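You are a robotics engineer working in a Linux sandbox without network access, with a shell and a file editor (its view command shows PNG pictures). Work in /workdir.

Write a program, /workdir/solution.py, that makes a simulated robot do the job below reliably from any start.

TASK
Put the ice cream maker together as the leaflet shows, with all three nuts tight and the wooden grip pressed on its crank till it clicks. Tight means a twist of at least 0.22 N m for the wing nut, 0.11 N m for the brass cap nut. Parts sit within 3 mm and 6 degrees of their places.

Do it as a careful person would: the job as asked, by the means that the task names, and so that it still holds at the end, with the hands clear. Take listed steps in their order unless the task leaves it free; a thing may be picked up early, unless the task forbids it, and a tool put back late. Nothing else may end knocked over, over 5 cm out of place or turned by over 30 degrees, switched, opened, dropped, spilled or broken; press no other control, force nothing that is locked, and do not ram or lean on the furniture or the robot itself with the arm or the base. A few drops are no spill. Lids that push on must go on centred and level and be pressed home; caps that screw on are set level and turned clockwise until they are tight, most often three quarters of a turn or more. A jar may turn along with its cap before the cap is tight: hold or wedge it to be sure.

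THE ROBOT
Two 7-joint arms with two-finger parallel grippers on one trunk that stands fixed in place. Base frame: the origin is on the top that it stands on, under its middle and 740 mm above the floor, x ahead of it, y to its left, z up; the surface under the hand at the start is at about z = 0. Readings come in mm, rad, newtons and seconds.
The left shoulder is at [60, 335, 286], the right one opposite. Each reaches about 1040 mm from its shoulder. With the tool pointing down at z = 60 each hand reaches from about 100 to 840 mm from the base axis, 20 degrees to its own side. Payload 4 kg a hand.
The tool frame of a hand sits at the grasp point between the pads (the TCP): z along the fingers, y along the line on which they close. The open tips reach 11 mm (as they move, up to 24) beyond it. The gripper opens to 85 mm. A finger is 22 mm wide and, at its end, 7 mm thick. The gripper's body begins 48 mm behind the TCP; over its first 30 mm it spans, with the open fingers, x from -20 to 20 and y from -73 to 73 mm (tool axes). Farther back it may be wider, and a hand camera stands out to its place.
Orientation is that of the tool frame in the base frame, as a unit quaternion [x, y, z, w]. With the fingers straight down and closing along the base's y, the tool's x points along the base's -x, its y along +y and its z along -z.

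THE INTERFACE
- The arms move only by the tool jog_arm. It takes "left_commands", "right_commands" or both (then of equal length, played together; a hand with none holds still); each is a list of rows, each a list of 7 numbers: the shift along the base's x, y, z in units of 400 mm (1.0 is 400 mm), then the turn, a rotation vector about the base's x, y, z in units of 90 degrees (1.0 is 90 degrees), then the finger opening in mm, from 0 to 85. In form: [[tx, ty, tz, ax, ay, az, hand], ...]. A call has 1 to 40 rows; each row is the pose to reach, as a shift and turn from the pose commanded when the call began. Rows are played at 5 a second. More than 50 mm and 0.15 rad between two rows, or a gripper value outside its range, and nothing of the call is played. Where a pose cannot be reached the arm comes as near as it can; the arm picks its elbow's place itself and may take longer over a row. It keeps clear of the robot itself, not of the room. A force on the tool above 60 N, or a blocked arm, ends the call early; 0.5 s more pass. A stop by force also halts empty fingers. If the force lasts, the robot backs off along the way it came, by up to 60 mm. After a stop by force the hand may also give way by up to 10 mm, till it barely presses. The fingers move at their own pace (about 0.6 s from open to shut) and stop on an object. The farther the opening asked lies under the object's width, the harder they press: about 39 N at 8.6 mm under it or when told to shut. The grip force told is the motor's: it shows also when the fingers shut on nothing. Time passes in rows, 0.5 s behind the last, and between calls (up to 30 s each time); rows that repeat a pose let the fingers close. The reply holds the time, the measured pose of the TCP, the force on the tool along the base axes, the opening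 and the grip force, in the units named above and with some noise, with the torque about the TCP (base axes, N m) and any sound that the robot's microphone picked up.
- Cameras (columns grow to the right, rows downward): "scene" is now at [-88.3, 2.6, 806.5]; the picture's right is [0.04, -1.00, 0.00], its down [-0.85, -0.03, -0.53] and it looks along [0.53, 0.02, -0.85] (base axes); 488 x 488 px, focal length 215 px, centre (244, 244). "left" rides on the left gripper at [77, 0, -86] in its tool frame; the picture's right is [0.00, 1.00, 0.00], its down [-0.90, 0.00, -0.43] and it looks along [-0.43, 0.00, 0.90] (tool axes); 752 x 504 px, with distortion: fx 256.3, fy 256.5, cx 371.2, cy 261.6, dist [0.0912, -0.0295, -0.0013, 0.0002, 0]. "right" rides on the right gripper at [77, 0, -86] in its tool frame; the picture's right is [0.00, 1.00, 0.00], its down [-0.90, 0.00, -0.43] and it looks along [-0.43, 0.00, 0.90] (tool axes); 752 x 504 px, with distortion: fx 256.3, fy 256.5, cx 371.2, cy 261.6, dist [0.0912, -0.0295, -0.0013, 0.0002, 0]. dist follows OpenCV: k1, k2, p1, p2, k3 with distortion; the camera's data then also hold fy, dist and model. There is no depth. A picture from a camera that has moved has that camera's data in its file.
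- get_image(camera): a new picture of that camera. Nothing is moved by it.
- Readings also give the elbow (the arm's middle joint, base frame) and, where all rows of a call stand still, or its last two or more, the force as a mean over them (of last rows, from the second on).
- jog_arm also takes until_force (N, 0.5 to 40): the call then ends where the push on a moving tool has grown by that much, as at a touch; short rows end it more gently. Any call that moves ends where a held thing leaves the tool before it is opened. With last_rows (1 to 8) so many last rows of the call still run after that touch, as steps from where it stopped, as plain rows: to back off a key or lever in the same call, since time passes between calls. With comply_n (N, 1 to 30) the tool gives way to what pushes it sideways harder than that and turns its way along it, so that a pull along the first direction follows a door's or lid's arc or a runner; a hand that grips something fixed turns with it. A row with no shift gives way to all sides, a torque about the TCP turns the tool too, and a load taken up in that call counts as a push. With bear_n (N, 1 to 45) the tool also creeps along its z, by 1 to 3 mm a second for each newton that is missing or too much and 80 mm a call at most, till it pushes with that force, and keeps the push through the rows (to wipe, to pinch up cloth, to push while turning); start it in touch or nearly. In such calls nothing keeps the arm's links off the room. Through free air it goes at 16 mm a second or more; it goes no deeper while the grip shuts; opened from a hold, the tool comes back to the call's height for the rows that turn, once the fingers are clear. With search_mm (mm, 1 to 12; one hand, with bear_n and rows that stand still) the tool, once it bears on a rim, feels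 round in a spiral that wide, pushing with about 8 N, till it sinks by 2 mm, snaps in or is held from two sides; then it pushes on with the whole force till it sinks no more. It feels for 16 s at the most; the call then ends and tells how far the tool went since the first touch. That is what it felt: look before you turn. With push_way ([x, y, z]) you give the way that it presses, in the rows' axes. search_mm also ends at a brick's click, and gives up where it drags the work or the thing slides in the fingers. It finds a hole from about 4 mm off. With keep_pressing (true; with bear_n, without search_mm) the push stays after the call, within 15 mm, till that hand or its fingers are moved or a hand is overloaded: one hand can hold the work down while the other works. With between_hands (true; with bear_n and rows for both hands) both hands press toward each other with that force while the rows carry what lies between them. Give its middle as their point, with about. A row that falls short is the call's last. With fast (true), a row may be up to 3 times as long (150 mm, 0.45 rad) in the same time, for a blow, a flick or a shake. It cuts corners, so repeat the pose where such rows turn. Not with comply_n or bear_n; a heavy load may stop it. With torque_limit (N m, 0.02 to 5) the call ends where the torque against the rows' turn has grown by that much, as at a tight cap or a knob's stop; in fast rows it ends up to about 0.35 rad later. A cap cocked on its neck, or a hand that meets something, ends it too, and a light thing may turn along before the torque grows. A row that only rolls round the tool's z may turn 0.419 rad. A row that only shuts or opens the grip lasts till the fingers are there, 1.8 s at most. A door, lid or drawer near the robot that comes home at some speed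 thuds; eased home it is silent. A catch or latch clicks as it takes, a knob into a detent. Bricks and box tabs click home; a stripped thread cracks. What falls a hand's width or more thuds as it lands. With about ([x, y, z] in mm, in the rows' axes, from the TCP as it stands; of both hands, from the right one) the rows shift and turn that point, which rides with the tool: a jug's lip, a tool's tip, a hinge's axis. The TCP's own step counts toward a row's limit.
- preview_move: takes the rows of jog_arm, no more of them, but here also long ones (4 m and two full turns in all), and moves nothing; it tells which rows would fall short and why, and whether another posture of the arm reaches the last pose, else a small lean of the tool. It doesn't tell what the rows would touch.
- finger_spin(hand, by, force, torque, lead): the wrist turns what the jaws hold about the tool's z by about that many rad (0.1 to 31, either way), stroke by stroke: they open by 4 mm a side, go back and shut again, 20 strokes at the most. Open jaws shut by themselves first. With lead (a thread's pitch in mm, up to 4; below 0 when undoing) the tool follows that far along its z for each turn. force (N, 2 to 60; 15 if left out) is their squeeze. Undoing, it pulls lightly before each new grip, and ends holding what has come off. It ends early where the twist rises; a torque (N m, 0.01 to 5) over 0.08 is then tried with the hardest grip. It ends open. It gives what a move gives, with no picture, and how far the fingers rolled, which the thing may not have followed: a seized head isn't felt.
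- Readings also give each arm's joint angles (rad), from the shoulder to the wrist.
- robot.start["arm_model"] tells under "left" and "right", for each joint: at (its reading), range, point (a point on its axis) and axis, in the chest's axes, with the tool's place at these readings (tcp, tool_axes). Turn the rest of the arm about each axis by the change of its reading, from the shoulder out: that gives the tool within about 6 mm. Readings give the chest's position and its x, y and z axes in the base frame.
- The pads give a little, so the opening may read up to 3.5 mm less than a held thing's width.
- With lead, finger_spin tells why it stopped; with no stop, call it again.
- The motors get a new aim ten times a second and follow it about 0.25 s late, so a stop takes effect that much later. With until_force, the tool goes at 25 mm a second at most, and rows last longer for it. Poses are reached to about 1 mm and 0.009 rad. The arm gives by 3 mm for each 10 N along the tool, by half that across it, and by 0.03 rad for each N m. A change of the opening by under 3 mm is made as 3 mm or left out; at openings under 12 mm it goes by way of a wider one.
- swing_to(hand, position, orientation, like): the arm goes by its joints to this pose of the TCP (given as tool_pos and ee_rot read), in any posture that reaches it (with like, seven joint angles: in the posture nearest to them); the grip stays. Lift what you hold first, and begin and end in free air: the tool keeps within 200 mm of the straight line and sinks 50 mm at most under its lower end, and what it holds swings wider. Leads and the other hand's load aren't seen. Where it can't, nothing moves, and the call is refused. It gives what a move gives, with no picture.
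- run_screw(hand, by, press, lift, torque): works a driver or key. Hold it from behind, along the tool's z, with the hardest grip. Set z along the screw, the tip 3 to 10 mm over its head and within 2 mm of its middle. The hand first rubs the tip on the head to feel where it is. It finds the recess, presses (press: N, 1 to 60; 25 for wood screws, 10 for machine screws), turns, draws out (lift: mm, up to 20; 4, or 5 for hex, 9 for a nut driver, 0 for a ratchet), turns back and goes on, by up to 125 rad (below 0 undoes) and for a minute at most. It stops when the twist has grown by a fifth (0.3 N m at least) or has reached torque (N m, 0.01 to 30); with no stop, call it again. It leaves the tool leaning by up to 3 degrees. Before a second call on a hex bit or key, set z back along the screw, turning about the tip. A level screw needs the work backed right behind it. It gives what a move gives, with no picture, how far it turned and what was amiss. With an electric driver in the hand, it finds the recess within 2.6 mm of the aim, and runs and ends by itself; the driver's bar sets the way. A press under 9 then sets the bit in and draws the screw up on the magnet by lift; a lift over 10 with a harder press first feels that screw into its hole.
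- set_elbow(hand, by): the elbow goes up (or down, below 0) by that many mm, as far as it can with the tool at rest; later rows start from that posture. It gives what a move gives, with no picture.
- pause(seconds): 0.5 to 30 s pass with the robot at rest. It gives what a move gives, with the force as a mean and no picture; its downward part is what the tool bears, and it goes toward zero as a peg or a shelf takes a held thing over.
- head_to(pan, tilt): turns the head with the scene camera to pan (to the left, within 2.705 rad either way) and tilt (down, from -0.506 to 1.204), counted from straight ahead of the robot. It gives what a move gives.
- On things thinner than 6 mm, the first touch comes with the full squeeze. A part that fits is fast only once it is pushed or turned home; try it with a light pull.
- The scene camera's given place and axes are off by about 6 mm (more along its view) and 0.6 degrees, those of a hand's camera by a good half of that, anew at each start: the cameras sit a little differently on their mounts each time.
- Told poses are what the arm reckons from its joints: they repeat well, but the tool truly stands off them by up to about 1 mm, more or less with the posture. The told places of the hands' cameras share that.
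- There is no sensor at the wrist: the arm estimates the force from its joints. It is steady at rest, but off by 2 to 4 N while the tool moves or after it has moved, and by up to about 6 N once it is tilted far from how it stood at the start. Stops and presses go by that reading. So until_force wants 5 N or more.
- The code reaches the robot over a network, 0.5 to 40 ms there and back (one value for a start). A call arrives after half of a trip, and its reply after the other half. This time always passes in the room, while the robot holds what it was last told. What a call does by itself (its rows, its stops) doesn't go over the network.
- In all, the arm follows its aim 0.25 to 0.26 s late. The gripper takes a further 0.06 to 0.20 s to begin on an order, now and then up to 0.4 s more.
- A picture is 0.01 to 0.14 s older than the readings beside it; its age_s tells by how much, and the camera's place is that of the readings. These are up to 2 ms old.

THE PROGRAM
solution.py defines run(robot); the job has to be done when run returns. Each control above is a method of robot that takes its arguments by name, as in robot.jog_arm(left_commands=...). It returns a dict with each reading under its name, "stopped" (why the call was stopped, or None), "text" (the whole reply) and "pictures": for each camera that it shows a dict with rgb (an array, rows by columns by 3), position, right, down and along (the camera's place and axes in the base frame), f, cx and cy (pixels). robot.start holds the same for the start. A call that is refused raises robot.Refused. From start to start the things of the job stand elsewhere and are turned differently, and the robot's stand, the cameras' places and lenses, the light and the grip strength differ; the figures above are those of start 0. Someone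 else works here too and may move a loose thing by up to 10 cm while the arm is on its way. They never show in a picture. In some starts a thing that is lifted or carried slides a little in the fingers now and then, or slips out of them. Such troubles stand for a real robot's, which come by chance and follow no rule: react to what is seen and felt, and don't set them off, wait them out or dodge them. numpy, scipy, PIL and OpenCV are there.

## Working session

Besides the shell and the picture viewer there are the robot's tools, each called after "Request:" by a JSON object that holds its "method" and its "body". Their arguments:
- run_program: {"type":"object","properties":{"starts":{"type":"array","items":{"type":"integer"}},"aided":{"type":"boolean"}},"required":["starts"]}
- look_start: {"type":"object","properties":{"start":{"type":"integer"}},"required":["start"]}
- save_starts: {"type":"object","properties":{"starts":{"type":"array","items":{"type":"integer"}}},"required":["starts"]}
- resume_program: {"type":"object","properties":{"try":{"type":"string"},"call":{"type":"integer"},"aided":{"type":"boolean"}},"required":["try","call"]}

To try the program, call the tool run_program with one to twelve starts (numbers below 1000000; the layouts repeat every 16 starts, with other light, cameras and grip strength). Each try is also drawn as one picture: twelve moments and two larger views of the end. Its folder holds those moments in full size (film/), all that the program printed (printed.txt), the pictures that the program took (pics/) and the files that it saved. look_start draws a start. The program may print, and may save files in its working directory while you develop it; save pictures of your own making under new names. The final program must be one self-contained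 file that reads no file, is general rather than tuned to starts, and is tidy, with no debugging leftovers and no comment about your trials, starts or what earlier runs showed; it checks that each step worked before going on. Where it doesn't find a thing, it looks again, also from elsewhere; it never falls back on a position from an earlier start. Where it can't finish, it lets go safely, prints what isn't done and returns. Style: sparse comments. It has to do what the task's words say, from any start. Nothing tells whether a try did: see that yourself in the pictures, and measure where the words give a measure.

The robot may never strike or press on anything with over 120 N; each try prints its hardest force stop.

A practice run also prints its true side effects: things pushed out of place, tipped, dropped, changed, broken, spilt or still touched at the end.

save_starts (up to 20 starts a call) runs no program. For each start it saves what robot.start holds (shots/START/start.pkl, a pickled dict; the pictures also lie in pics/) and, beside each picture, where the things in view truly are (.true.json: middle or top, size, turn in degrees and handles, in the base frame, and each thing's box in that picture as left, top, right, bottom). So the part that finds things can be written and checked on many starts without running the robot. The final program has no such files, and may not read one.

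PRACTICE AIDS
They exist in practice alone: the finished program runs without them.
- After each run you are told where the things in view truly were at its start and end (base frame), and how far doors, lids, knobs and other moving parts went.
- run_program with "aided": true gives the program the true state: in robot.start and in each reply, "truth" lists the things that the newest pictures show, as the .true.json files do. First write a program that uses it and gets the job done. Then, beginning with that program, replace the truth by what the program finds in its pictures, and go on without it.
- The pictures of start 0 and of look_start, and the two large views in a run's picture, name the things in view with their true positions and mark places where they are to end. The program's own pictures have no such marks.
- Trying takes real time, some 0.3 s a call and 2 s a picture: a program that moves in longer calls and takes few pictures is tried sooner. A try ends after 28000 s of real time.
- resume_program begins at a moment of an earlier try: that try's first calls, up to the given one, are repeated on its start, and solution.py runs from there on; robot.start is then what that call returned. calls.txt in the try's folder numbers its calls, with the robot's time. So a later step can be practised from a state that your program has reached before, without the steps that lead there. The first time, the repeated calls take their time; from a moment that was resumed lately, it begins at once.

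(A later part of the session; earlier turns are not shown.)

```bash
cd /workdir && cat src/d_arm.py src/e_parts.py src/f_find.py
```

```text
# ---------------------------------------------------------------- arms

def spin(axis, angles):
    return turn(np.multiply.outer(angles, axis))


def zyz(R):
    return (np.arctan2(R[:, 1, 2], R[:, 0, 2]), np.arccos(np.clip(R[:, 2, 2], -1, 1)),
            np.arctan2(R[:, 2, 1], -R[:, 2, 0]))


class Arm:
    """Kinematics of one arm, for choosing postures."""

    def __init__(self, model, chest):
        self.at = np.array(model["at"])
        self.point = np.array(model["point"]) + chest
        self.axis = unit(model["axis"])
        self.low, self.high = np.array(model["range"]).T
        self.tool = pose(np.array(model["tcp"]) + chest, np.array(model["tool_axes"]).T)
        tools, joints, ways = self.forward(np.zeros((1, 7)))
        self.rest = tools[0, :3, :3]
        self.sign = np.sign(ways[0].sum(1))
        self.shoulder = np.r_[joints[0, 0, :2], joints[0, 1, 2]]
        self.upper, self.fore, self.hand = np.diff(np.r_[joints[0, [1, 3, 5], 2], tools[0, 2, 3]])

    def forward(self, q):
        """Tool poses, joint places and joint axes for rows of joint angles."""
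        R, t = np.tile(np.eye(3), (len(q), 1, 1)), np.zeros((len(q), 3))
        joints, ways = [], []
        for i in range(7):
            joints.append(R @ self.point[i] + t)
            ways.append(R @ self.axis[i])
            R = R @ spin(self.axis[i], q[:, i] - self.at[i])
            t = joints[-1] - R @ self.point[i]
        T = np.tile(np.eye(4), (len(q), 1, 1))
        T[:, :3, :3], T[:, :3, 3] = R @ self.tool[:3, :3], R @ self.tool[:3, 3] + t
        return T, np.stack(joints, 1), np.stack(ways, 1)

    def postures(self, T, swivels=np.arange(-75, 76, 15) * DEG):
        """Joint angles that reach the pose with the elbow up, each with a cost."""
        swivel, shoulder_flip, wrist_flip = grid(swivels, [0, 1], [0, 1]).T
        wrist = np.tile(T[:3, 3] - self.hand * T[:3, 2] - self.shoulder, (len(swivel), 1))
        if not 215 < norm(wrist[0]) < self.upper + self.fore + 5:
            return np.zeros((0, 7)), np.zeros(0)
        for _ in range(3):
            d = np.minimum(norm(wrist), self.upper + self.fore - 0.5)[:, None]
            n = unit(wrist)
            up = unit(EZ - n * n[:, 2:])
            ahead = (d * d + self.upper ** 2 - self.fore ** 2) / (2 * d)
            out = np.cos(swivel)[:, None] * up + np.sin(swivel)[:, None] * np.cross(n, up)
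            elbow = ahead * n + np.sqrt(np.maximum(self.upper ** 2 - ahead ** 2, 1)) * out
            e1, e2 = unit(elbow), unit(d * n - elbow)
            R = axes(e1, e2)
            bend = np.arccos(np.clip(np.sum(e1 * e2, 1), -1, 1))
            rest = (R @ spin(EY, bend)).transpose(0, 2, 1) @ T[:3, :3] @ self.rest.T
            q = np.stack([*zyz(R), bend, *zyz(rest)], 1)
            for first, flip in ((0, shoulder_flip), (4, wrist_flip)):
                q[:, [first, first + 2]] += np.pi * flip[:, None]
                q[:, first + 1] *= 1 - 2 * flip
            q = wrap(q * self.sign)
            error = self.forward(q)[0][:, :3, 3] - T[:3, 3]
            wrist = wrist - error
        room = np.minimum(q - self.low, self.high - q)
        good = (norm(error) < 4) & (room.min(1) > 0.04) & (q[:, 3] > 0.25)
        cost = (np.sum(np.maximum(0.45 - room, 0) ** 2, 1) * 8 + 0.8 * swivel ** 2
                + 0.06 * np.sum(q[:, [0, 2, 4]] ** 2, 1) + 6 * np.maximum(0.7 - q[:, 3], 0) ** 2
                + 4 * np.maximum(0.35 - np.abs(q[:, 5]), 0) + 0.3 * wrist_flip)
        order = np.flatnonzero(good)[np.argsort(cost[good])]
        return q[order], cost[order]

    def towards(self, q, T, stiff=300.0):
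        """Moves the joints from q as near to the pose as they get; stiff weighs the angles."""
        far, angle = gap(T, self.forward(q[None])[0][0])
        weight = np.repeat([1, stiff], 3)
        for k in [*range(int(far / 30 + angle / 0.2) + 1, 0, -1), 1, 1, 1]:
            tools, joints, ways = self.forward(q[None])
            miss = np.r_[T[:3, 3] - tools[0, :3, 3], rotvec_of(T @ inverse(tools[0]))] * weight
            J = np.c_[np.cross(ways[0], tools[0, :3, 3] - joints[0]), ways[0]].T * weight[:, None]
            free = np.clip(np.minimum(q - self.low, self.high - q) / 0.3, 0.15, 1)
            step = free * (J.T @ np.linalg.solve(J * free @ J.T + 100 * np.eye(6), miss / k))
            q = np.clip(q + step / max(1, np.abs(step).max() / 0.3), self.low + 0.05, self.high - 0.05)
            q[3] = max(q[3], 0.25)
        return q

    def follow(self, q, T):
        """The posture that a straight move from q to the pose ends in, or None."""
        q = self.towards(q, T)
        far, angle = gap(T, self.forward(q[None])[0][0])
        return q if far < 1 and angle < 0.01 else None

    def raised(self, q, height):
        tool = self.forward(q[None])[0][0]
        return self.towards(q, shifted(tool, height * EZ), 60.0) if height else q

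    def links(self, q):
        """The middle of the upper arm, the elbow, the wrist and the flange, for rows of angles."""
        tools, joints, _ = self.forward(q)
        return np.concatenate([joints[:, [2, 3, 5]], (tools[:, :3, 3] - 190 * tools[:, :3, 2])[:, None]], 1)

# ---------------------------------------------------------------- the parts
# Each has its z along its axis, upwards as assembled, and its origin at its underside.

STUD_X, STUD_TOP, RIM_Z, LUG_Z = 110.0, 207.0, 160.0, 180.0


def both_sides(*solids):
    return [s * [k, 1, 1] for s in solids for k in (1, -1)]


def plate(corners, half):
    return np.array([(x, y, z) for x, z in corners for y in (-half, half)], float)


PAIL = Shape([lathe((84, 0), (100, RIM_Z), sides=48),
              *both_sides(box(94, 124, -16, 16, 166, LUG_Z),
                          lathe((4, LUG_Z), (4, STUD_TOP), sides=16, at=(STUD_X, 0)))],
             [ring(88, RIM_Z, 48)])
CAN = Shape([lathe((50, 0), (50, 145), sides=48)], [ring(47.8, 145, 48)])
DASHER = Shape([lathe((1.5, 0), (3.5, 3), (3.5, 10), sides=12), lathe((5, 10), (5, 184.5), sides=16),
                box(-3.8, 3.8, -3.8, 3.8, 184.5, 196.5),
                lathe((2.8, 196.5), (2.8, 207), sides=12),
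                *[box(-43, 43, -1.5, 1.5, z - 3, z + 3) for z in (13.5, 48.3, 83.3)],
                *[box(-2, 2, -38, 38, z - 3, z + 3) for z in (14, 115.7)],
                *[box(-2.7, 2.7, y - 3.5, y + 3.5, 12, 119) for y in (-40.5, 40.5)]])
LID = Shape([lathe((53, 0), (53, 11), sides=48), lathe((14.5, 11), (14.5, 26))], [ring(5.5, 26)])
FRAME = Shape([box(-102, 102, -11, 11, 0, 10), lathe((17.5, 0), (17.5, 22)),
               *both_sides(lathe((15, 0), (15, 11), at=(STUD_X, 0)))],
              [ring(5.5, 22), *both_sides(ring(4.6, 11, at=(STUD_X, 0)))])
WING_NUT = Shape([lathe((8.5, 0), (8.5, 15), sides=24),
                  *both_sides(plate([(8, 2.5), (10.5, 2.8), (19.4, 16.3), (18, 24), (11.2, 23), (8, 15.5)], 1.7))],
                 [ring(4, 15, 16)], [ring(4, 0, 16)])
CRANK = Shape([box(-11, 11, -11, 11, 0, 12), box(11, 75, -8, 8, 0, 8), lathe((4, 8), (4, 33), (3, 36), sides=16, at=(65, 0))],
              [np.array([(4.3, 4.3, 12), (-4.3, 4.3, 12), (-4.3, -4.3, 12), (4.3, -4.3, 12)])])
CAP_NUT = Shape([lathe((11.5, 0), (11.5, 14)), lathe((12, 14), (11, 17), (7, 19.2), (0.1, 20))])
GRIP = Shape([lathe((10.3, 0), (10.3, 28)), lathe((10.3, 28), (12.5, 33), (13.3, 38), (11.8, 44), (7, 49))],
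             undersides=[ring(4.5, 0, 16)])
SLAB = box(-120, 120, -150, 150, 0, 8)
LABEL = np.array([(-42, -149, 8), (42, -149, 8), (42, -136, 8), (-42, -136, 8)], float)
CAN_BOARD = Shape([SLAB, lathe((40, 8), (40, 19), at=(0, -74))], [LABEL])
FRAME_BOARD = Shape([SLAB, box(-114, -61, -76, -64, 8, 18), box(-114, -61, 64, 76, 8, 18)], [LABEL])
LEAFLET = Shape([np.r_[box(-210, 210, -96, -94, 0, 1), box(-210, 210, 90, 92, 264, 265)],
                 box(-210, 210, -94, 96, 0, 2)])

# The robot's column and the posts of its arms.
STAND = Shape([lathe((44, 0), (44, 85), sides=16), box(-135, 74, -25, 25, 80, 110),
               rod(np.array([0, 0, 120]), np.array([-110, 0, 700]), 22),
               *[lathe((47, 0), (47, 160), (55, 260), (55, 335), sides=16, at=(60, y)) for y in (-330, 330)]])


def staves(profile, count):
    """A hollow wall as convex pieces."""
    rings = np.array([ring(r, z, count) for r, z in profile])
    return [np.r_[rings[:, k - 1], rings[:, k]] for k in range(count)]


def leaning(tilt, side=90):
    """The upward direction in a thing that leans by tilt degrees, with that side of it raised."""
    return level(side * DEG) * np.sin(tilt * DEG) + EZ * np.cos(tilt * DEG)


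class Pinch(NamedTuple):
    """A place for the fingers: they close along way on point, which lies depth behind their tips."""
    point: np.ndarray
    way: np.ndarray
    width: float
    depth: float
    cost: float = 0.0


def all_round(height, width, depth, cost=0.0, radius=0.0):
    return [Pinch(height * EZ + radius * way, way, width, depth, cost)
            for way in ring(1, 0, 24)[:24 if radius else 12]]


class Kind:
    """A sort of thing.

    paint: points within it, by colour. rests: its upward directions when it lies about, the
    usual ones first. folds: how many turns about its axis look alike, 0 for a round thing.
    floor: the usual height of what it lies on. bulk: its shape with its hollows.
    """

    def __init__(self, name, shape, paint, rests=([EZ],), folds=0, floor=4.0, bulk=None, pinches=()):
        self.name, self.shape, self.rests, self.folds, self.floor = name, shape, rests, folds, floor
        self.bulk, self.pinches = bulk or shape, pinches
        self.paint = {colour: np.reshape(points, (-1, 3)).astype(float) for colour, points in paint.items()}
        self.radius = norm(shape.points - shape.middle).max()

    def skin(self):
        return surface(self.shape.solids, np.clip(self.radius / 8, 4, 10))

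    def balls_at(self, T, radius=1.0):
        return np.c_[apply(T, self.skin), np.full(len(self.skin), radius)]

    def lowest(self, T):
        return apply(T, self.shape.points)[:, 2].min()

    def resting(self, upward, yaw, floor):
        """The pose in which it lies on that level with its middle over the origin."""
        T = pose(R=turn(yaw * EZ) @ axes(upward, EX if abs(upward[0]) < 0.9 else EY).T)
        return shifted(T, [*-apply(T, self.shape.middle)[:2], floor - self.lowest(T)])

    def yaws(self, upward, step):
        folds = self.folds if upward[2] ** 2 > 0.9999 else 1
        return np.linspace(0, 2 * np.pi / folds, round(2 * np.pi / folds / step), False) if folds else [0.0]

    def grasps(self):
        """Tool poses in the thing's frame, each with its pinch."""
        poses, pinches = [], []
        for pinch, flip, angle in itertools.product(self.pinches, (1, -1), np.arange(-150, 151, 15) * DEG):
            y = unit(pinch.way) * flip
            z = turn(angle * y) @ -EZ
            R = axes(z, np.cross(y, z))
            for aside in (0, -5, 5) if self.radius < 45 and angle else (0,):
                poses.append(pose(pinch.point + R @ [aside, 0, pinch.depth - tip_reach(pinch.width)], R))
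                pinches.append(pinch._replace(cost=pinch.cost + 0.03 * abs(aside)))
        return np.array(poses), pinches


def on_axis(*heights):
    return np.outer(heights, EZ)


pail_kind = Kind(
    "pail", PAIL,
    {"pail": np.r_[ring(94, RIM_Z, 12), ring(60, 130, 4)], "red": grid([-118, -104, 104, 118], [-9, 9], [176])},
    folds=2, floor=0, bulk=Shape(staves([(72, 0), (84, 0), (88, RIM_Z), (100, RIM_Z)], 16) + PAIL.solids[1:]))
leaflet_kind = Kind(
    "leaflet", LEAFLET,
    {"paper": [(x, -96 + 0.71 * z, z) for x, z in grid(np.arange(-200, 201, 80), [10, 90, 170, 255])],
     "table": np.r_[grid(np.arange(-200, 201, 100), [-110, 110], [0]), grid([-224, 224], [-90, 0, 90], [0])]},
    folds=1, floor=0)
board_paint = {"board": grid(np.arange(-112, 113, 56), np.arange(-130, 141, 54), [8]),
               "paper": grid([-36, 36], [-142], [8])}
board_kinds = [Kind("board", shape, board_paint, folds=1, floor=0) for shape in (CAN_BOARD, FRAME_BOARD)]
can_kind = Kind(
    "can", CAN, {"steel": np.r_[ring(43, 145, 12), ring(22, 145, 4)]}, ([EZ, leaning(8)], [leaning(90)]),
    bulk=Shape(staves([(47.8, 0), (50, 0), (47.8, 145), (50, 145)], 16)), pinches=all_round(135, 2.5, 12, radius=49))
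dasher_kind = Kind(
    "dasher", DASHER,
    {"steel": np.r_[on_axis(*range(10, 200, 20)), grid([-36, 36], [0], [13.5, 48.3, 83.3])],
     "beech": grid([0], [-41, 41], [25, 50, 75, 105])},
    ([leaning(90, 45), leaning(90, 135)], [leaning(tilt, side) for tilt in (80, 102) for side in (45, 135)],
     [leaning(tilt, side) for tilt in (15, 30, 45, 62) for side in (0, 45, 90, 135)]),
    folds=2, pinches=all_round(168, 10, 12, 0.3) + all_round(138, 10, 12))
lid_kind = Kind(
    "lid", LID, {"bright": np.r_[ring(46, 10, 12), ring(28, 10, 6)]}, ([EZ], [leaning(8), leaning(160), -EZ]),
    pinches=all_round(19, 29, 6.5) + all_round(21, 29, 4.5, 0.5))
frame_kind = Kind(
    "frame", FRAME, {"red": np.r_[grid([-119, -90, -60, -30, 30, 60, 90, 119], [-5, 5], [8]), ring(12, 20, 4)]},
    ([EZ, leaning(6, 0)], [leaning(90), leaning(174, 0)]), folds=2, floor=12,
    pinches=[Pinch(13 * EZ, EY, 35, 9), *all_round(17, 35, 5, 0.6)])
crank_kind = Kind(
    "crank", CRANK, {"dark": np.r_[grid([-8, 8], [-8, 8], [10]), grid([20, 35, 50, 71], [-4, 4], [6])]},
    ([EZ], [leaning(90, 90), leaning(90, -90), leaning(160, 0)]), folds=1, floor=8,
    pinches=[Pinch(7 * EZ, EY, 22, 5), Pinch(np.array([30, 0, 5]), EY, 16, 3.5, 0.8)])
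cap_kind = Kind(
    "cap nut", CAP_NUT, {"brass": np.r_[ring(7, 10, 6), on_axis(14)]}, ([EZ], [leaning(90), -EZ]),
    pinches=all_round(10, 23.5, 6.5))
grip_kind = Kind(
    "grip", GRIP, {"beech": np.r_[ring(6, 5, 3), ring(6, 20, 3), ring(8, 38, 4), on_axis(44)]},
    ([leaning(85), leaning(72), leaning(99), EZ],), pinches=all_round(38, 26.5, 7) + all_round(12, 20.6, 6))
wing_kind = Kind(
    "wing nut", WING_NUT, {"steel": [(-15, 0, 18), (15, 0, 18), (-10, 0, 10), (10, 0, 10), (0, 0, 4), (0, 0, 11)]},
    ([leaning(90), leaning(127), EZ], [leaning(90, 70), leaning(90, 110), -EZ]), folds=2,
    pinches=[Pinch(9 * EZ, EY, 17, 6.5),
             *[Pinch(17 * EZ, level(a * DEG), 38.5, 5.5, abs(a) / 20) for a in (0, -10, 10, -20, 20)]])


# ---------------------------------------------------------------- finding things

class Scan:
    """What several views show of a patch of the table, on level planes."""

    def __init__(self, views, low, high, step, known=(), table=None):
        self.views, self.step, self.known = views, step, known
        self.axes = [np.arange(low[i], high[i], step) for i in (0, 1)]
        self.places = grid(*self.axes, [0.0])
        self.size = (len(self.axes[0]), len(self.axes[1]))
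        self.covers = [np.minimum(v.robot_cover, v.cover([*known, *([(v.gripper, v.tool)] if v.gripper else [])]))
                       for v in views]
        self.allowed = np.ones(self.size, bool)
        if table is not None:
            self.allowed = (depth_within(table, self.places) > -25).reshape(self.size)
        self.layers = {}

    def layer(self, colour, z):
        """The share of the views in which each place at this height has the colour."""
        z = round(z / self.step / 1.5) * self.step * 1.5
        if (colour, z) not in self.layers:
            X, total, weight = self.places + z * EZ, 0, 0.3
            for view, cover in zip(self.views, self.covers):
                free, uv = view.before(X, cover)
                w = (free * (600 / norm(X - view.eye)) ** 2).reshape(self.size)
                uv = uv.astype(np.float32).reshape(*self.size, 2)
                total, weight = total + w * cv2.remap(view.colour(colour), uv, None, cv2.INTER_LINEAR), weight + w
            self.layers[colour, z] = np.float32((total + 0.1) / weight)
        return self.layers[colour, z]

    def mean_at(self, colour, points):
        total = 0
        for x, y, z in points:
            shift = np.float32([[1, 0, -round(y / self.step)], [0, 1, -round(x / self.step)]])
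            total += cv2.warpAffine(self.layer(colour, z), shift, self.size[::-1], flags=cv2.INTER_NEAREST)
        return total / len(points)

    def matches(self, kind, T, count):
        """The places at which the kind, turned like T, has its colours within it and not around it."""
        score = np.average([self.mean_at(colour, apply(T, points)) for colour, points in kind.paint.items()],
                           0, [len(points) for points in kind.paint.values()]).astype(np.float32)
        ways, corners = ring(1, 0, 10), apply(T, kind.shape.points)
        around = corners[(corners @ ways.T).argmax(0)] + (5 + 1.5 * self.step) * ways
        score = (score - 0.5 * self.mean_at(next(iter(kind.paint)), around)) * self.allowed
        for _ in range(count):
            i, j = np.unravel_index(score.argmax(), self.size)
            yield score[i, j], shifted(T, [self.axes[0][i], self.axes[1][j], 0])
            cv2.circle(score, (int(j), int(i)), int(20 / self.step) + 2, 0, -1)


def depth_within(polygon, X):
    """How far the points lie within a convex polygon, given by the equations of its sides."""
    return -(X[..., :2] @ polygon[:, :2].T + polygon[:, 2]).max(-1)


def find_table(views):
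    scan = Scan(views, (-300, -900), (1100, 800), 10)
    green = cv2.morphologyEx(np.uint8(scan.layer("table", 0) > 0.55), cv2.MORPH_OPEN, np.ones((3, 3)))
    _, labels, stats, _ = cv2.connectedComponentsWithStats(green)
    top = (stats[labels, cv2.CC_STAT_AREA] > 100) & (green > 0)
    if not top.any():
        raise Trouble("the table is not to be seen")
    corners = cv2.boxPoints(cv2.minAreaRect(np.float32(scan.places[top.ravel(), :2])))
    return ConvexHull(corners).equations


def colour_fit(kind, T, views, others=()):
    """The share of the kind's painted points that have their colours in the pictures."""
    values = [0.0]
    for view in views:
        for colour, points in kind.paint.items():
            X = apply(T, points)
            values += list(sample(view.colour(colour), view.project(X[view.shows(X, others)])))
    return float(np.sum(values) / (len(values) - 0.5))


def likeness(kind, T, views, others=()):
    """From 0 to 1: how well the pictures show such a thing at this pose."""
    return support(kind.shape, T, views, others) * np.sqrt(colour_fit(kind, T, views, others))


def best_views(kind, T, views, others=(), count=3):
    X = apply(T, kind.skin[::len(kind.skin) // 20])
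    worth = np.array([v.shows(X, others).mean() / norm(X.mean(0) - v.eye) for v in views])
    return [views[k] for k in np.argsort(-worth)[:count] if worth[k] > 0.35 * worth.max()]


def lying_near(kind, T):
    """A prior for a thing that rests about at this pose."""
    if kind.floor == 0:
        return near(T, np.array([30, 30, 0.3]), np.array([0.002, 0.002, 0.3]))
    return near(T, np.array([15, 15, 5.0]), np.array([0.12, 0.12, 0.3]))


def fitted(kind, T, views, others=()):
    T = refine(kind.shape, T, views, lying_near(kind, T), others)
    return likeness(kind, T, views, others), T


def search(kind, scan, others=(), enough=0.5):
    """The pose at which the scan shows such a thing best, with its likeness."""
    best = (0.0, None)
    turn_step = np.clip(14 / kind.radius, 6 * DEG, 24 * DEG)
    for rests in kind.rests:
        turns = [kind.resting(upward, yaw, kind.floor) for upward in rests for yaw in kind.yaws(upward, turn_step)]
        count = max(3 if kind.radius < 60 else 1, 10 // len(turns))
        guesses = [found for T in turns for found in scan.matches(kind, T, count)]
        guesses.sort(key=lambda guess: -guess[0])
        slid = []
        for score, T in guesses[:90 if kind.radius < 60 else 30]:
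            views = best_views(kind, T, scan.views, others)
            if score > max(0.12, 0.55 * guesses[0][0]) and views:
                edges, T = slide(kind.shape, T, views, spread(2 * scan.step, scan.step / 2), others)
                slid.append((edges * np.sqrt(score), T, views))
        fits = [fitted(kind, T, views, others) for _, T, views in sorted(slid, key=lambda item: -item[0])[:6]]
        best = max([best, *fits], key=lambda fit: fit[0])
        if best[1] is not None:
            T = turned(best[1], np.pi * EZ, apply(best[1], kind.shape.middle))
            best = max(best, fitted(kind, T, best_views(kind, T, scan.views, others), others), key=lambda fit: fit[0])
        if best[0] > enough:
            break
    return best
```

```bash
cd /workdir && cat src/g_hand.py src/h_cell.py
```

```text
# ---------------------------------------------------------------- moving a hand

def back(T, distance):
    return shifted(T, -distance * T[:3, 2])


def up(T, height):
    return shifted(T, height * EZ)


def along_line(A, B, step, turn_step=0.14):
    """Poses from just after A up to B."""
    shift, rotvec = B[:3, 3] - A[:3, 3], rotvec_of(B @ inverse(A))
    n = int(max(norm(shift) / step, norm(rotvec) / turn_step)) + 1
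    return [moved_by(A, np.r_[shift, rotvec] * k / n) for k in range(1, n + 1)]


def carried(balls, tools):
    """The balls at each of these poses, as places and radii."""
    tools = np.reshape(tools, (-1, 4, 4))
    X = balls[:, :3] @ tools[:, :3, :3].transpose(0, 2, 1) + tools[:, None, :3, 3]
    return X, np.tile(balls[:, 3], (len(tools), 1))


class Hand:
    """One arm with its gripper and camera."""

    def __init__(self, cell, side):
        self.cell, self.side = cell, side
        start = cell.reply
        self.arm = Arm(start["arm_model"][side], start["chest position"])
        self.told_mount = inverse(self.tool) @ told_camera(start["pictures"][side])
        self.mount, self.tint = self.told_mount, USUAL_TINT
        self.opening = 85.0
        self.held, self.hold = None, None
        self.outward = 1 if side == "left" else -1
        self.home = self.arm.postures(tool_down([300, 470 * self.outward, 420], 0.5 * self.outward))[0][0]

    def reading(self, name):
        return np.array(self.cell.reply[f"{self.side}_{name}"], float)

    @property
    def tool(self):
        return pose(self.reading("tool_pos"), Rotation.from_quat(self.reading("ee_rot")).as_matrix())

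    @property
    def q(self):
        return self.reading("joint angles")

    @property
    def width(self):
        return float(self.reading("width"))

    @property
    def other(self):
        return self.cell.hands[self.side == "left"]

    def view_of(self, picture):
        tool = told_camera(picture) @ inverse(self.told_mount)
        robot = [(STAND, np.eye(4)), self.other.as_obstacle(), (Shape(self.as_obstacle()[0].solids[:2]), np.eye(4))]
        return View(picture, tool @ self.mount, tool, self.width, robot, self.tint)

    def calibrate(self, views):
        """Finds the camera's true place and hue from views with open fingers, and corrects these."""
        self.mount = finger_mount(views)
        self.tint = table_tint(views)
        return [View(v.picture, v.tool @ self.mount, v.tool, 85, v.robot, self.tint) for v in views]

    def look(self):
        self.rows([(0 * EZ, 0 * EZ, self.opening)])
        return self.view_of(self.cell.robot.get_image(camera=self.side)["pictures"][self.side])

    # what is in the way

    def as_obstacle(self):
        tool, points = self.tool, self.arm.links(self.q[None])[0]
        rods = [rod(a, b, 47) for a, b in zip(np.r_[[self.arm.shoulder], points[1:3]], points[1:])]
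        hand = [apply(tool, s) for s in gripper_shape(round(self.width)).solids + WRIST]
        return Shape(rods + hand), np.eye(4)

    def links_clear(self, q, obstacles):
        points = self.arm.links(np.reshape(q, (-1, 7)))
        X = points[:, :-1] + np.linspace(0, 1, 7)[:, None, None, None] * np.diff(points, axis=1)
        return is_clear(X, np.full(X.shape[:-1], 60.0), obstacles)

    def own_balls(self):
        balls = hand_balls(2 * round(min(self.width, 84) / 2))
        return balls if self.held is None else np.r_[balls, self.held.kind.balls_at(self.hold)]

    def path_clear(self, path, obstacles, margin):
        """Checks a path through joint space; the margin shrinks towards its ends."""
        levers = np.array([700, 700, 500, 500, 300, 300, 150])
        q = np.concatenate([np.linspace(a, b, int(norm((b - a) * levers) / 25) + 2)
                            for a, b in zip(path, path[1:])])
        if not self.links_clear(q, obstacles):
            return False
        tools = self.arm.forward(q)[0]
        X, radius = carried(self.own_balls(), tools)
        from_end = np.minimum(*(norm(X - X[k]).max(1) for k in (0, -1)))
        moving = from_end > 8
        return is_clear(X[moving], (radius + np.minimum(0.2 * from_end, margin)[:, None])[moving], obstacles)

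    def route(self, start, goal, obstacles):
        for margin in (30, 12, 3):
            for first, last in sorted(itertools.product((0, 70, 150, 260), repeat=2), key=sum):
                path = [start, self.arm.raised(start, first), self.arm.raised(goal, last), goal]
                if self.path_clear(path, obstacles, margin):
                    return path
        return None

    def posture_for(self, T, obstacles, onward=()):
        """A posture at the pose from which each run of poses in onward can be followed.

        Gives the postures at the pose and at the ends of the runs, or None.
        """
        options, cost = self.arm.postures(T)
        cost = cost + 0.1 * norm((options - self.q)[:, :6])
        for q in options[np.argsort(cost)[:5]]:
            found = [q]
            for run in onward:
                found.append(q)
                for U in run:
                    found[-1] = None if found[-1] is None else self.arm.follow(found[-1], U)
                if found[-1] is None:
                    break
            else:
                if self.links_clear(found, obstacles):
                    return found
        return None

    # calls to the robot

    def note(self, reply):
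        self.cell.reply = reply
        return reply["stopped"]

    def rows(self, steps, **options):
        """Plays steps of (shift, rotation vector, opening), counted from where the tool is."""
        rows = [[*map(float, np.r_[shift / 400, rotvec / (np.pi / 2), opening])] for shift, rotvec, opening in steps]
        self.opening = rows[-1][6]
        return self.note(self.cell.robot.jog_arm(**{f"{self.side}_commands": rows}, **options))

    def line(self, T, step=40.0, rest=1, **options):
        """Goes straight to the pose; gives the reason if the robot stopped early."""
        A = self.tool
        step = max(step, gap(A, T)[0] / 36)
        steps = [(U[:3, 3] - A[:3, 3], rotvec_of(U @ inverse(A)), self.opening) for U in along_line(A, T, step)]
        return self.rows(steps + steps[-1:] * rest, **options)

    def move(self, T, step=40.0, within=3.0):
        """Goes straight to the pose and makes sure that it got there."""
        for _ in range(3):
            stopped = self.line(T, step)
            far, angle = gap(self.tool, T)
            if stopped or far + 100 * angle < within:
                break
        if stopped or far > 3 + within or angle > 0.04:
            raise Trouble(f"the {self.side} hand did not get there ({stopped or 'out of reach'})")

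    def jaws(self, opening):
        self.rows([(0 * EZ, 0 * EZ, np.clip(opening, 0, 85))] * 3)

    def swing(self, q):
        """Goes by the joints, in legs short enough to keep close to a straight line."""
        tools = self.arm.forward(np.linspace(self.q, q, 9))[0]
        places = tools[:, :3, 3]
        if (norm(places - np.linspace(places[0], places[-1], 9)).max() > 130
                or places[:, 2].min() < places[[0, -1], 2].min() - 25):
            self.swing((self.q + q) / 2)
            return self.swing(q)
        try:
            stopped = self.note(self.cell.robot.swing_to(
                hand=self.side, position=places[-1].tolist(), like=q.tolist(),
                orientation=Rotation.from_matrix(tools[-1, :3, :3]).as_quat().tolist()))
        except self.cell.robot.Refused as refusal:
            stopped = str(refusal)
        if stopped:
            raise Trouble(f"the {self.side} arm did not get there ({stopped})")

    def travel(self, q):
        """Goes through free air to the posture."""
        obstacles = self.cell.obstacles(self)
        path = self.route(self.q, q, obstacles)
        if path is None:
            halves = [self.route(self.q, self.home, obstacles), self.route(self.home, q, obstacles)]
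            if None in halves:
                raise Trouble(f"no free way for the {self.side} arm")
            path = halves[0] + halves[1]
        for before, posture in zip(path, path[1:]):
            if np.abs(posture - before).max() > 0.01:
                self.swing(posture)

    def reach(self, T):
        """Travels to the pose if a posture reaches it."""
        obstacles = self.cell.obstacles(self)
        found = self.posture_for(T, obstacles)
        if found is None or not is_clear(*carried(self.own_balls(), T), obstacles):
            return False
        self.travel(found[0])
        return True

    def park(self):
        if np.abs(self.q - self.home).max() > 0.2:
            self.travel(self.home)


def is_clear(X, radius, obstacles):
    """Whether the balls keep off the table and off the obstacles, each a shape with its pose."""
    X, radius = X.reshape(-1, 3), radius.ravel()
    return (np.all(X[:, 2] > radius)
            and not any(shape.meets(apply(inverse(T), X), radius) for shape, T in obstacles))


# ---------------------------------------------------------------- keeping track of things

SURVEY = {"right": [(400, -200, 0.3, -10), (610, -220, 0.6, -3)],
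          "left": [(560, 80, 0.7, -10), (330, 150, 0.7, -10), (220, 120, 3.0, -10)]}
UNSEEN = Shape([box(-200, 1100, -900, 900, 0, 270)])
SEEN = 0.5


class Thing:
    """T is its pose while it lies about or sits in the machine, and None while it is held or lost."""

    def __init__(self, kind):
        self.kind, self.T, self.built_in = kind, None, False

    @property
    def middle(self):
        return apply(self.T, self.kind.shape.middle)


class Cell:
    """The robot and what it knows of the table."""

    def __init__(self, robot):
        self.robot, self.reply = robot, robot.start
        self.hands = [Hand(self, side) for side in HANDS]
        self.table, self.calibrated = None, False
        self.things = [Thing(kind) for kind in (
            pail_kind, leaflet_kind, can_kind, lid_kind, frame_kind, *board_kinds, crank_kind, dasher_kind,
            cap_kind, grip_kind, wing_kind, wing_kind)]
        (self.pail, self.leaflet, self.can, self.lid, self.frame, *self.boards, self.crank, self.dasher,
         self.cap, self.grip) = self.things[:-2]
        self.wing_nuts = self.things[-2:]

    def about(self, *without):
        return [t for t in self.things if t.T is not None and t not in without]

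    def obstacles(self, hand, *without):
        found = [(t.kind.bulk, t.T) for t in self.about(*without)] + [(STAND, np.eye(4)), hand.other.as_obstacle()]
        return found + [(UNSEEN, np.eye(4))] * (self.pail.T is None or self.leaflet.T is None)

    def occluders(self, *without):
        found = [(t.kind.bulk, t.T) for t in self.about(*without, *self.boards)]
        return found + [(h.held.kind.shape, h.tool @ h.hold) for h in self.hands if h.held not in (None, *without)]

    def shift(self, thing, T):
        """Notes a new pose; what is built in goes along with the pail."""
        if thing is self.pail and thing.T is not None:
            if T[:3, 0] @ thing.T[:3, 0] < 0:
                T = T @ upright(0, np.pi)
            for part in self.about():
                if part.built_in:
                    part.T = T @ inverse(thing.T) @ part.T
        thing.T = T

    def seek(self, thing, views, around=None):
        """Searches the views for the thing, all over the table or near a place."""
        kind = thing.kind
        step = 8 if kind.radius > 150 else 4 if around is None or kind.radius > 45 else 2.5
        low, high = (-60, -800), (980, 620)
        if around is not None:
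            low, high = around[:2] - 130 - kind.radius, around[:2] + 130 + kind.radius
        inside = [t for t in self.things if t.built_in and thing is self.pail]
        known = [(Shape(t.kind.shape.solids[1:]) if t in self.boards else t.kind.shape, t.T)
                 for t in self.about(thing, *inside)]
        score, T = search(kind, Scan(views, low, high, step, known, self.table), self.occluders(thing, *inside))
        if score > (0.3 if thing is self.leaflet else 0.45):
            self.shift(thing, T)
            return True
        return False

    def overview(self, turn_by):
        """Pictures of the whole table from both hands and from the head."""
        views = []
        for hand in self.hands[::-1]:
            hand.other.park()
            hand.jaws(85)
            own = []
            for x, y, yaw, lean in SURVEY[hand.side]:
                if any(hand.reach(tool_down([x, y, z], yaw + turn_by, lean * DEG)) for z in (335, 365)):
                    own.append(hand.look())
            hand.park()
            own.append(hand.look())
            views += own if self.calibrated else hand.calibrate(own)
        self.calibrated = True
        self.reply = self.robot.head_to(pan=0.0, tilt=1.05)
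        picture = self.robot.get_image(camera="scene")["pictures"]["scene"]
        robot = [(STAND, np.eye(4))] + [hand.as_obstacle() for hand in self.hands]
        scene = View(picture, told_camera(picture), robot=robot)
        scene.tint = table_tint([scene])
        return views, scene

    def survey(self, wanted):
        """Finds all that lies about, and looks again from elsewhere while a wanted thing is missing."""
        for turn_by in (0, 1.3, -1.3):
            views, scene = self.overview(turn_by)
            if self.table is None:
                self.table = find_table([*views, scene])
            for thing in self.things:
                if thing.T is not None and not thing.built_in and not self.follow(thing, views):
                    thing.T = None if thing is not self.pail else thing.T
                    self.seek(thing, views)
                elif thing.T is None:
                    self.seek(thing, [*views, scene] if thing.kind.radius > 150 else views)
            missing = [t.kind.name for t in wanted if t.T is None]
            if not missing:
                return
        raise Trouble(f"the {missing[0]} is not to be found")

    def follow(self, thing, views):
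        """Corrects the thing's pose if the views show it about where it was."""
        kind = thing.kind
        others = self.occluders(thing)
        views = best_views(kind, thing.T, views, others)
        if not views:
            return False
        T = slide(kind.shape, thing.T, views, spread(8, 1.5), others)[1]
        score, T = max((fitted(kind, start, views, others) for start in (thing.T, T)), key=lambda fit: fit[0])
        if score > (0.3 if thing is self.leaflet else SEEN):
            self.shift(thing, T)
            return True
        return False

    def notice(self, view, *without):
        """Catches up with loose things that are in plain view and no longer where they were."""
        for thing in self.about(*without, self.leaflet, *self.boards):
            if thing.built_in or norm(thing.middle - view.eye) > 400:
                continue
            others = self.occluders(thing)
            plain = view.shows(apply(thing.T, thing.kind.skin[::4]), others).mean() > 0.75
            if plain and likeness(thing.kind, thing.T, [view], others) < 0.2 and not self.follow(thing, [view]):
                self.seek(thing, [view], thing.middle)

    def viewpoints(self, thing, hands):
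        """Poses from which a hand camera sees the thing, with their hands, the best first."""
        X = apply(thing.T, thing.kind.skin[::len(thing.kind.skin) // 30])
        distance = 140 + 1.3 * thing.kind.radius
        options = []
        for hand, yaw, lean, far in itertools.product(hands, np.arange(12) * 30 * DEG, (-10, 10, 30), (1, 1.5)):
            T = tool_down(0, yaw, lean * DEG)
            camera = T @ hand.mount
            T = shifted(T, thing.middle - apply(camera, far * distance * unit([0, -0.18, 1])))
            cost = hand.arm.postures(T, np.array([-0.5, 0, 0.5]))[1]
            if len(cost):
                eye = apply(T, hand.mount[:3, 3])
                hidden = np.any([shape.hides(apply(inverse(U), X), apply(inverse(U), eye))
                                 for shape, U in [(STAND, np.eye(4)), *self.occluders(thing)]], 0).mean()
                options.append((cost[0] + 6 * hidden + 2 * far + gap(T, hand.tool)[0] / 600, hand, T))
        return [option[1:] for option in sorted(options, key=lambda option: option[0])]

    def look_at(self, thing, hands, views=()):
        """A close view of the thing from a direction that the given views do not have."""
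        for hand, T in self.viewpoints(thing, hands):
            sight = thing.middle - apply(T, hand.mount[:3, 3])
            if all(between(sight, thing.middle - v.eye) > 25 * DEG for v in views):
                balls = hand_balls(84) + [0, 0, 0, 12]
                if is_clear(*carried(balls, T), self.obstacles(hand)[:-1]):
                    hand.other.park()
                    if hand.reach(T):
                        if hand.opening < 85:
                            hand.jaws(85)
                        return hand.look()
        raise Trouble(f"no place from which to see the {thing.kind.name}")

    def study(self, thing, views):
        """Takes the thing's pose from the newest close views; gives those that still hold."""
        kind, newest = thing.kind, views[-1:]
        self.notice(newest[0], thing)
        for some in (views[-3:], newest):
            if (self.follow(thing, some) if kind.radius > 45 else self.seek(thing, some, thing.middle)):
                if likeness(kind, thing.T, newest, self.occluders(thing)) > SEEN - 0.1:
                    return some
        return newest if self.seek(thing, newest, thing.middle) else []

    def examine(self, thing, hands=None):
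        """Looks closely from two sides; gives the views."""
        views = []
        for attempt in range(6):
            if thing.T is None:
                self.survey([thing])
            views = self.study(thing, [*views, self.look_at(thing, hands or self.hands, views)])
            if len(views) > 1:
                return views
            if not views and thing is not self.pail:
                thing.T = None
            elif not views:
                self.survey([thing])
        raise Trouble(f"the {thing.kind.name} is not to be made out")
```

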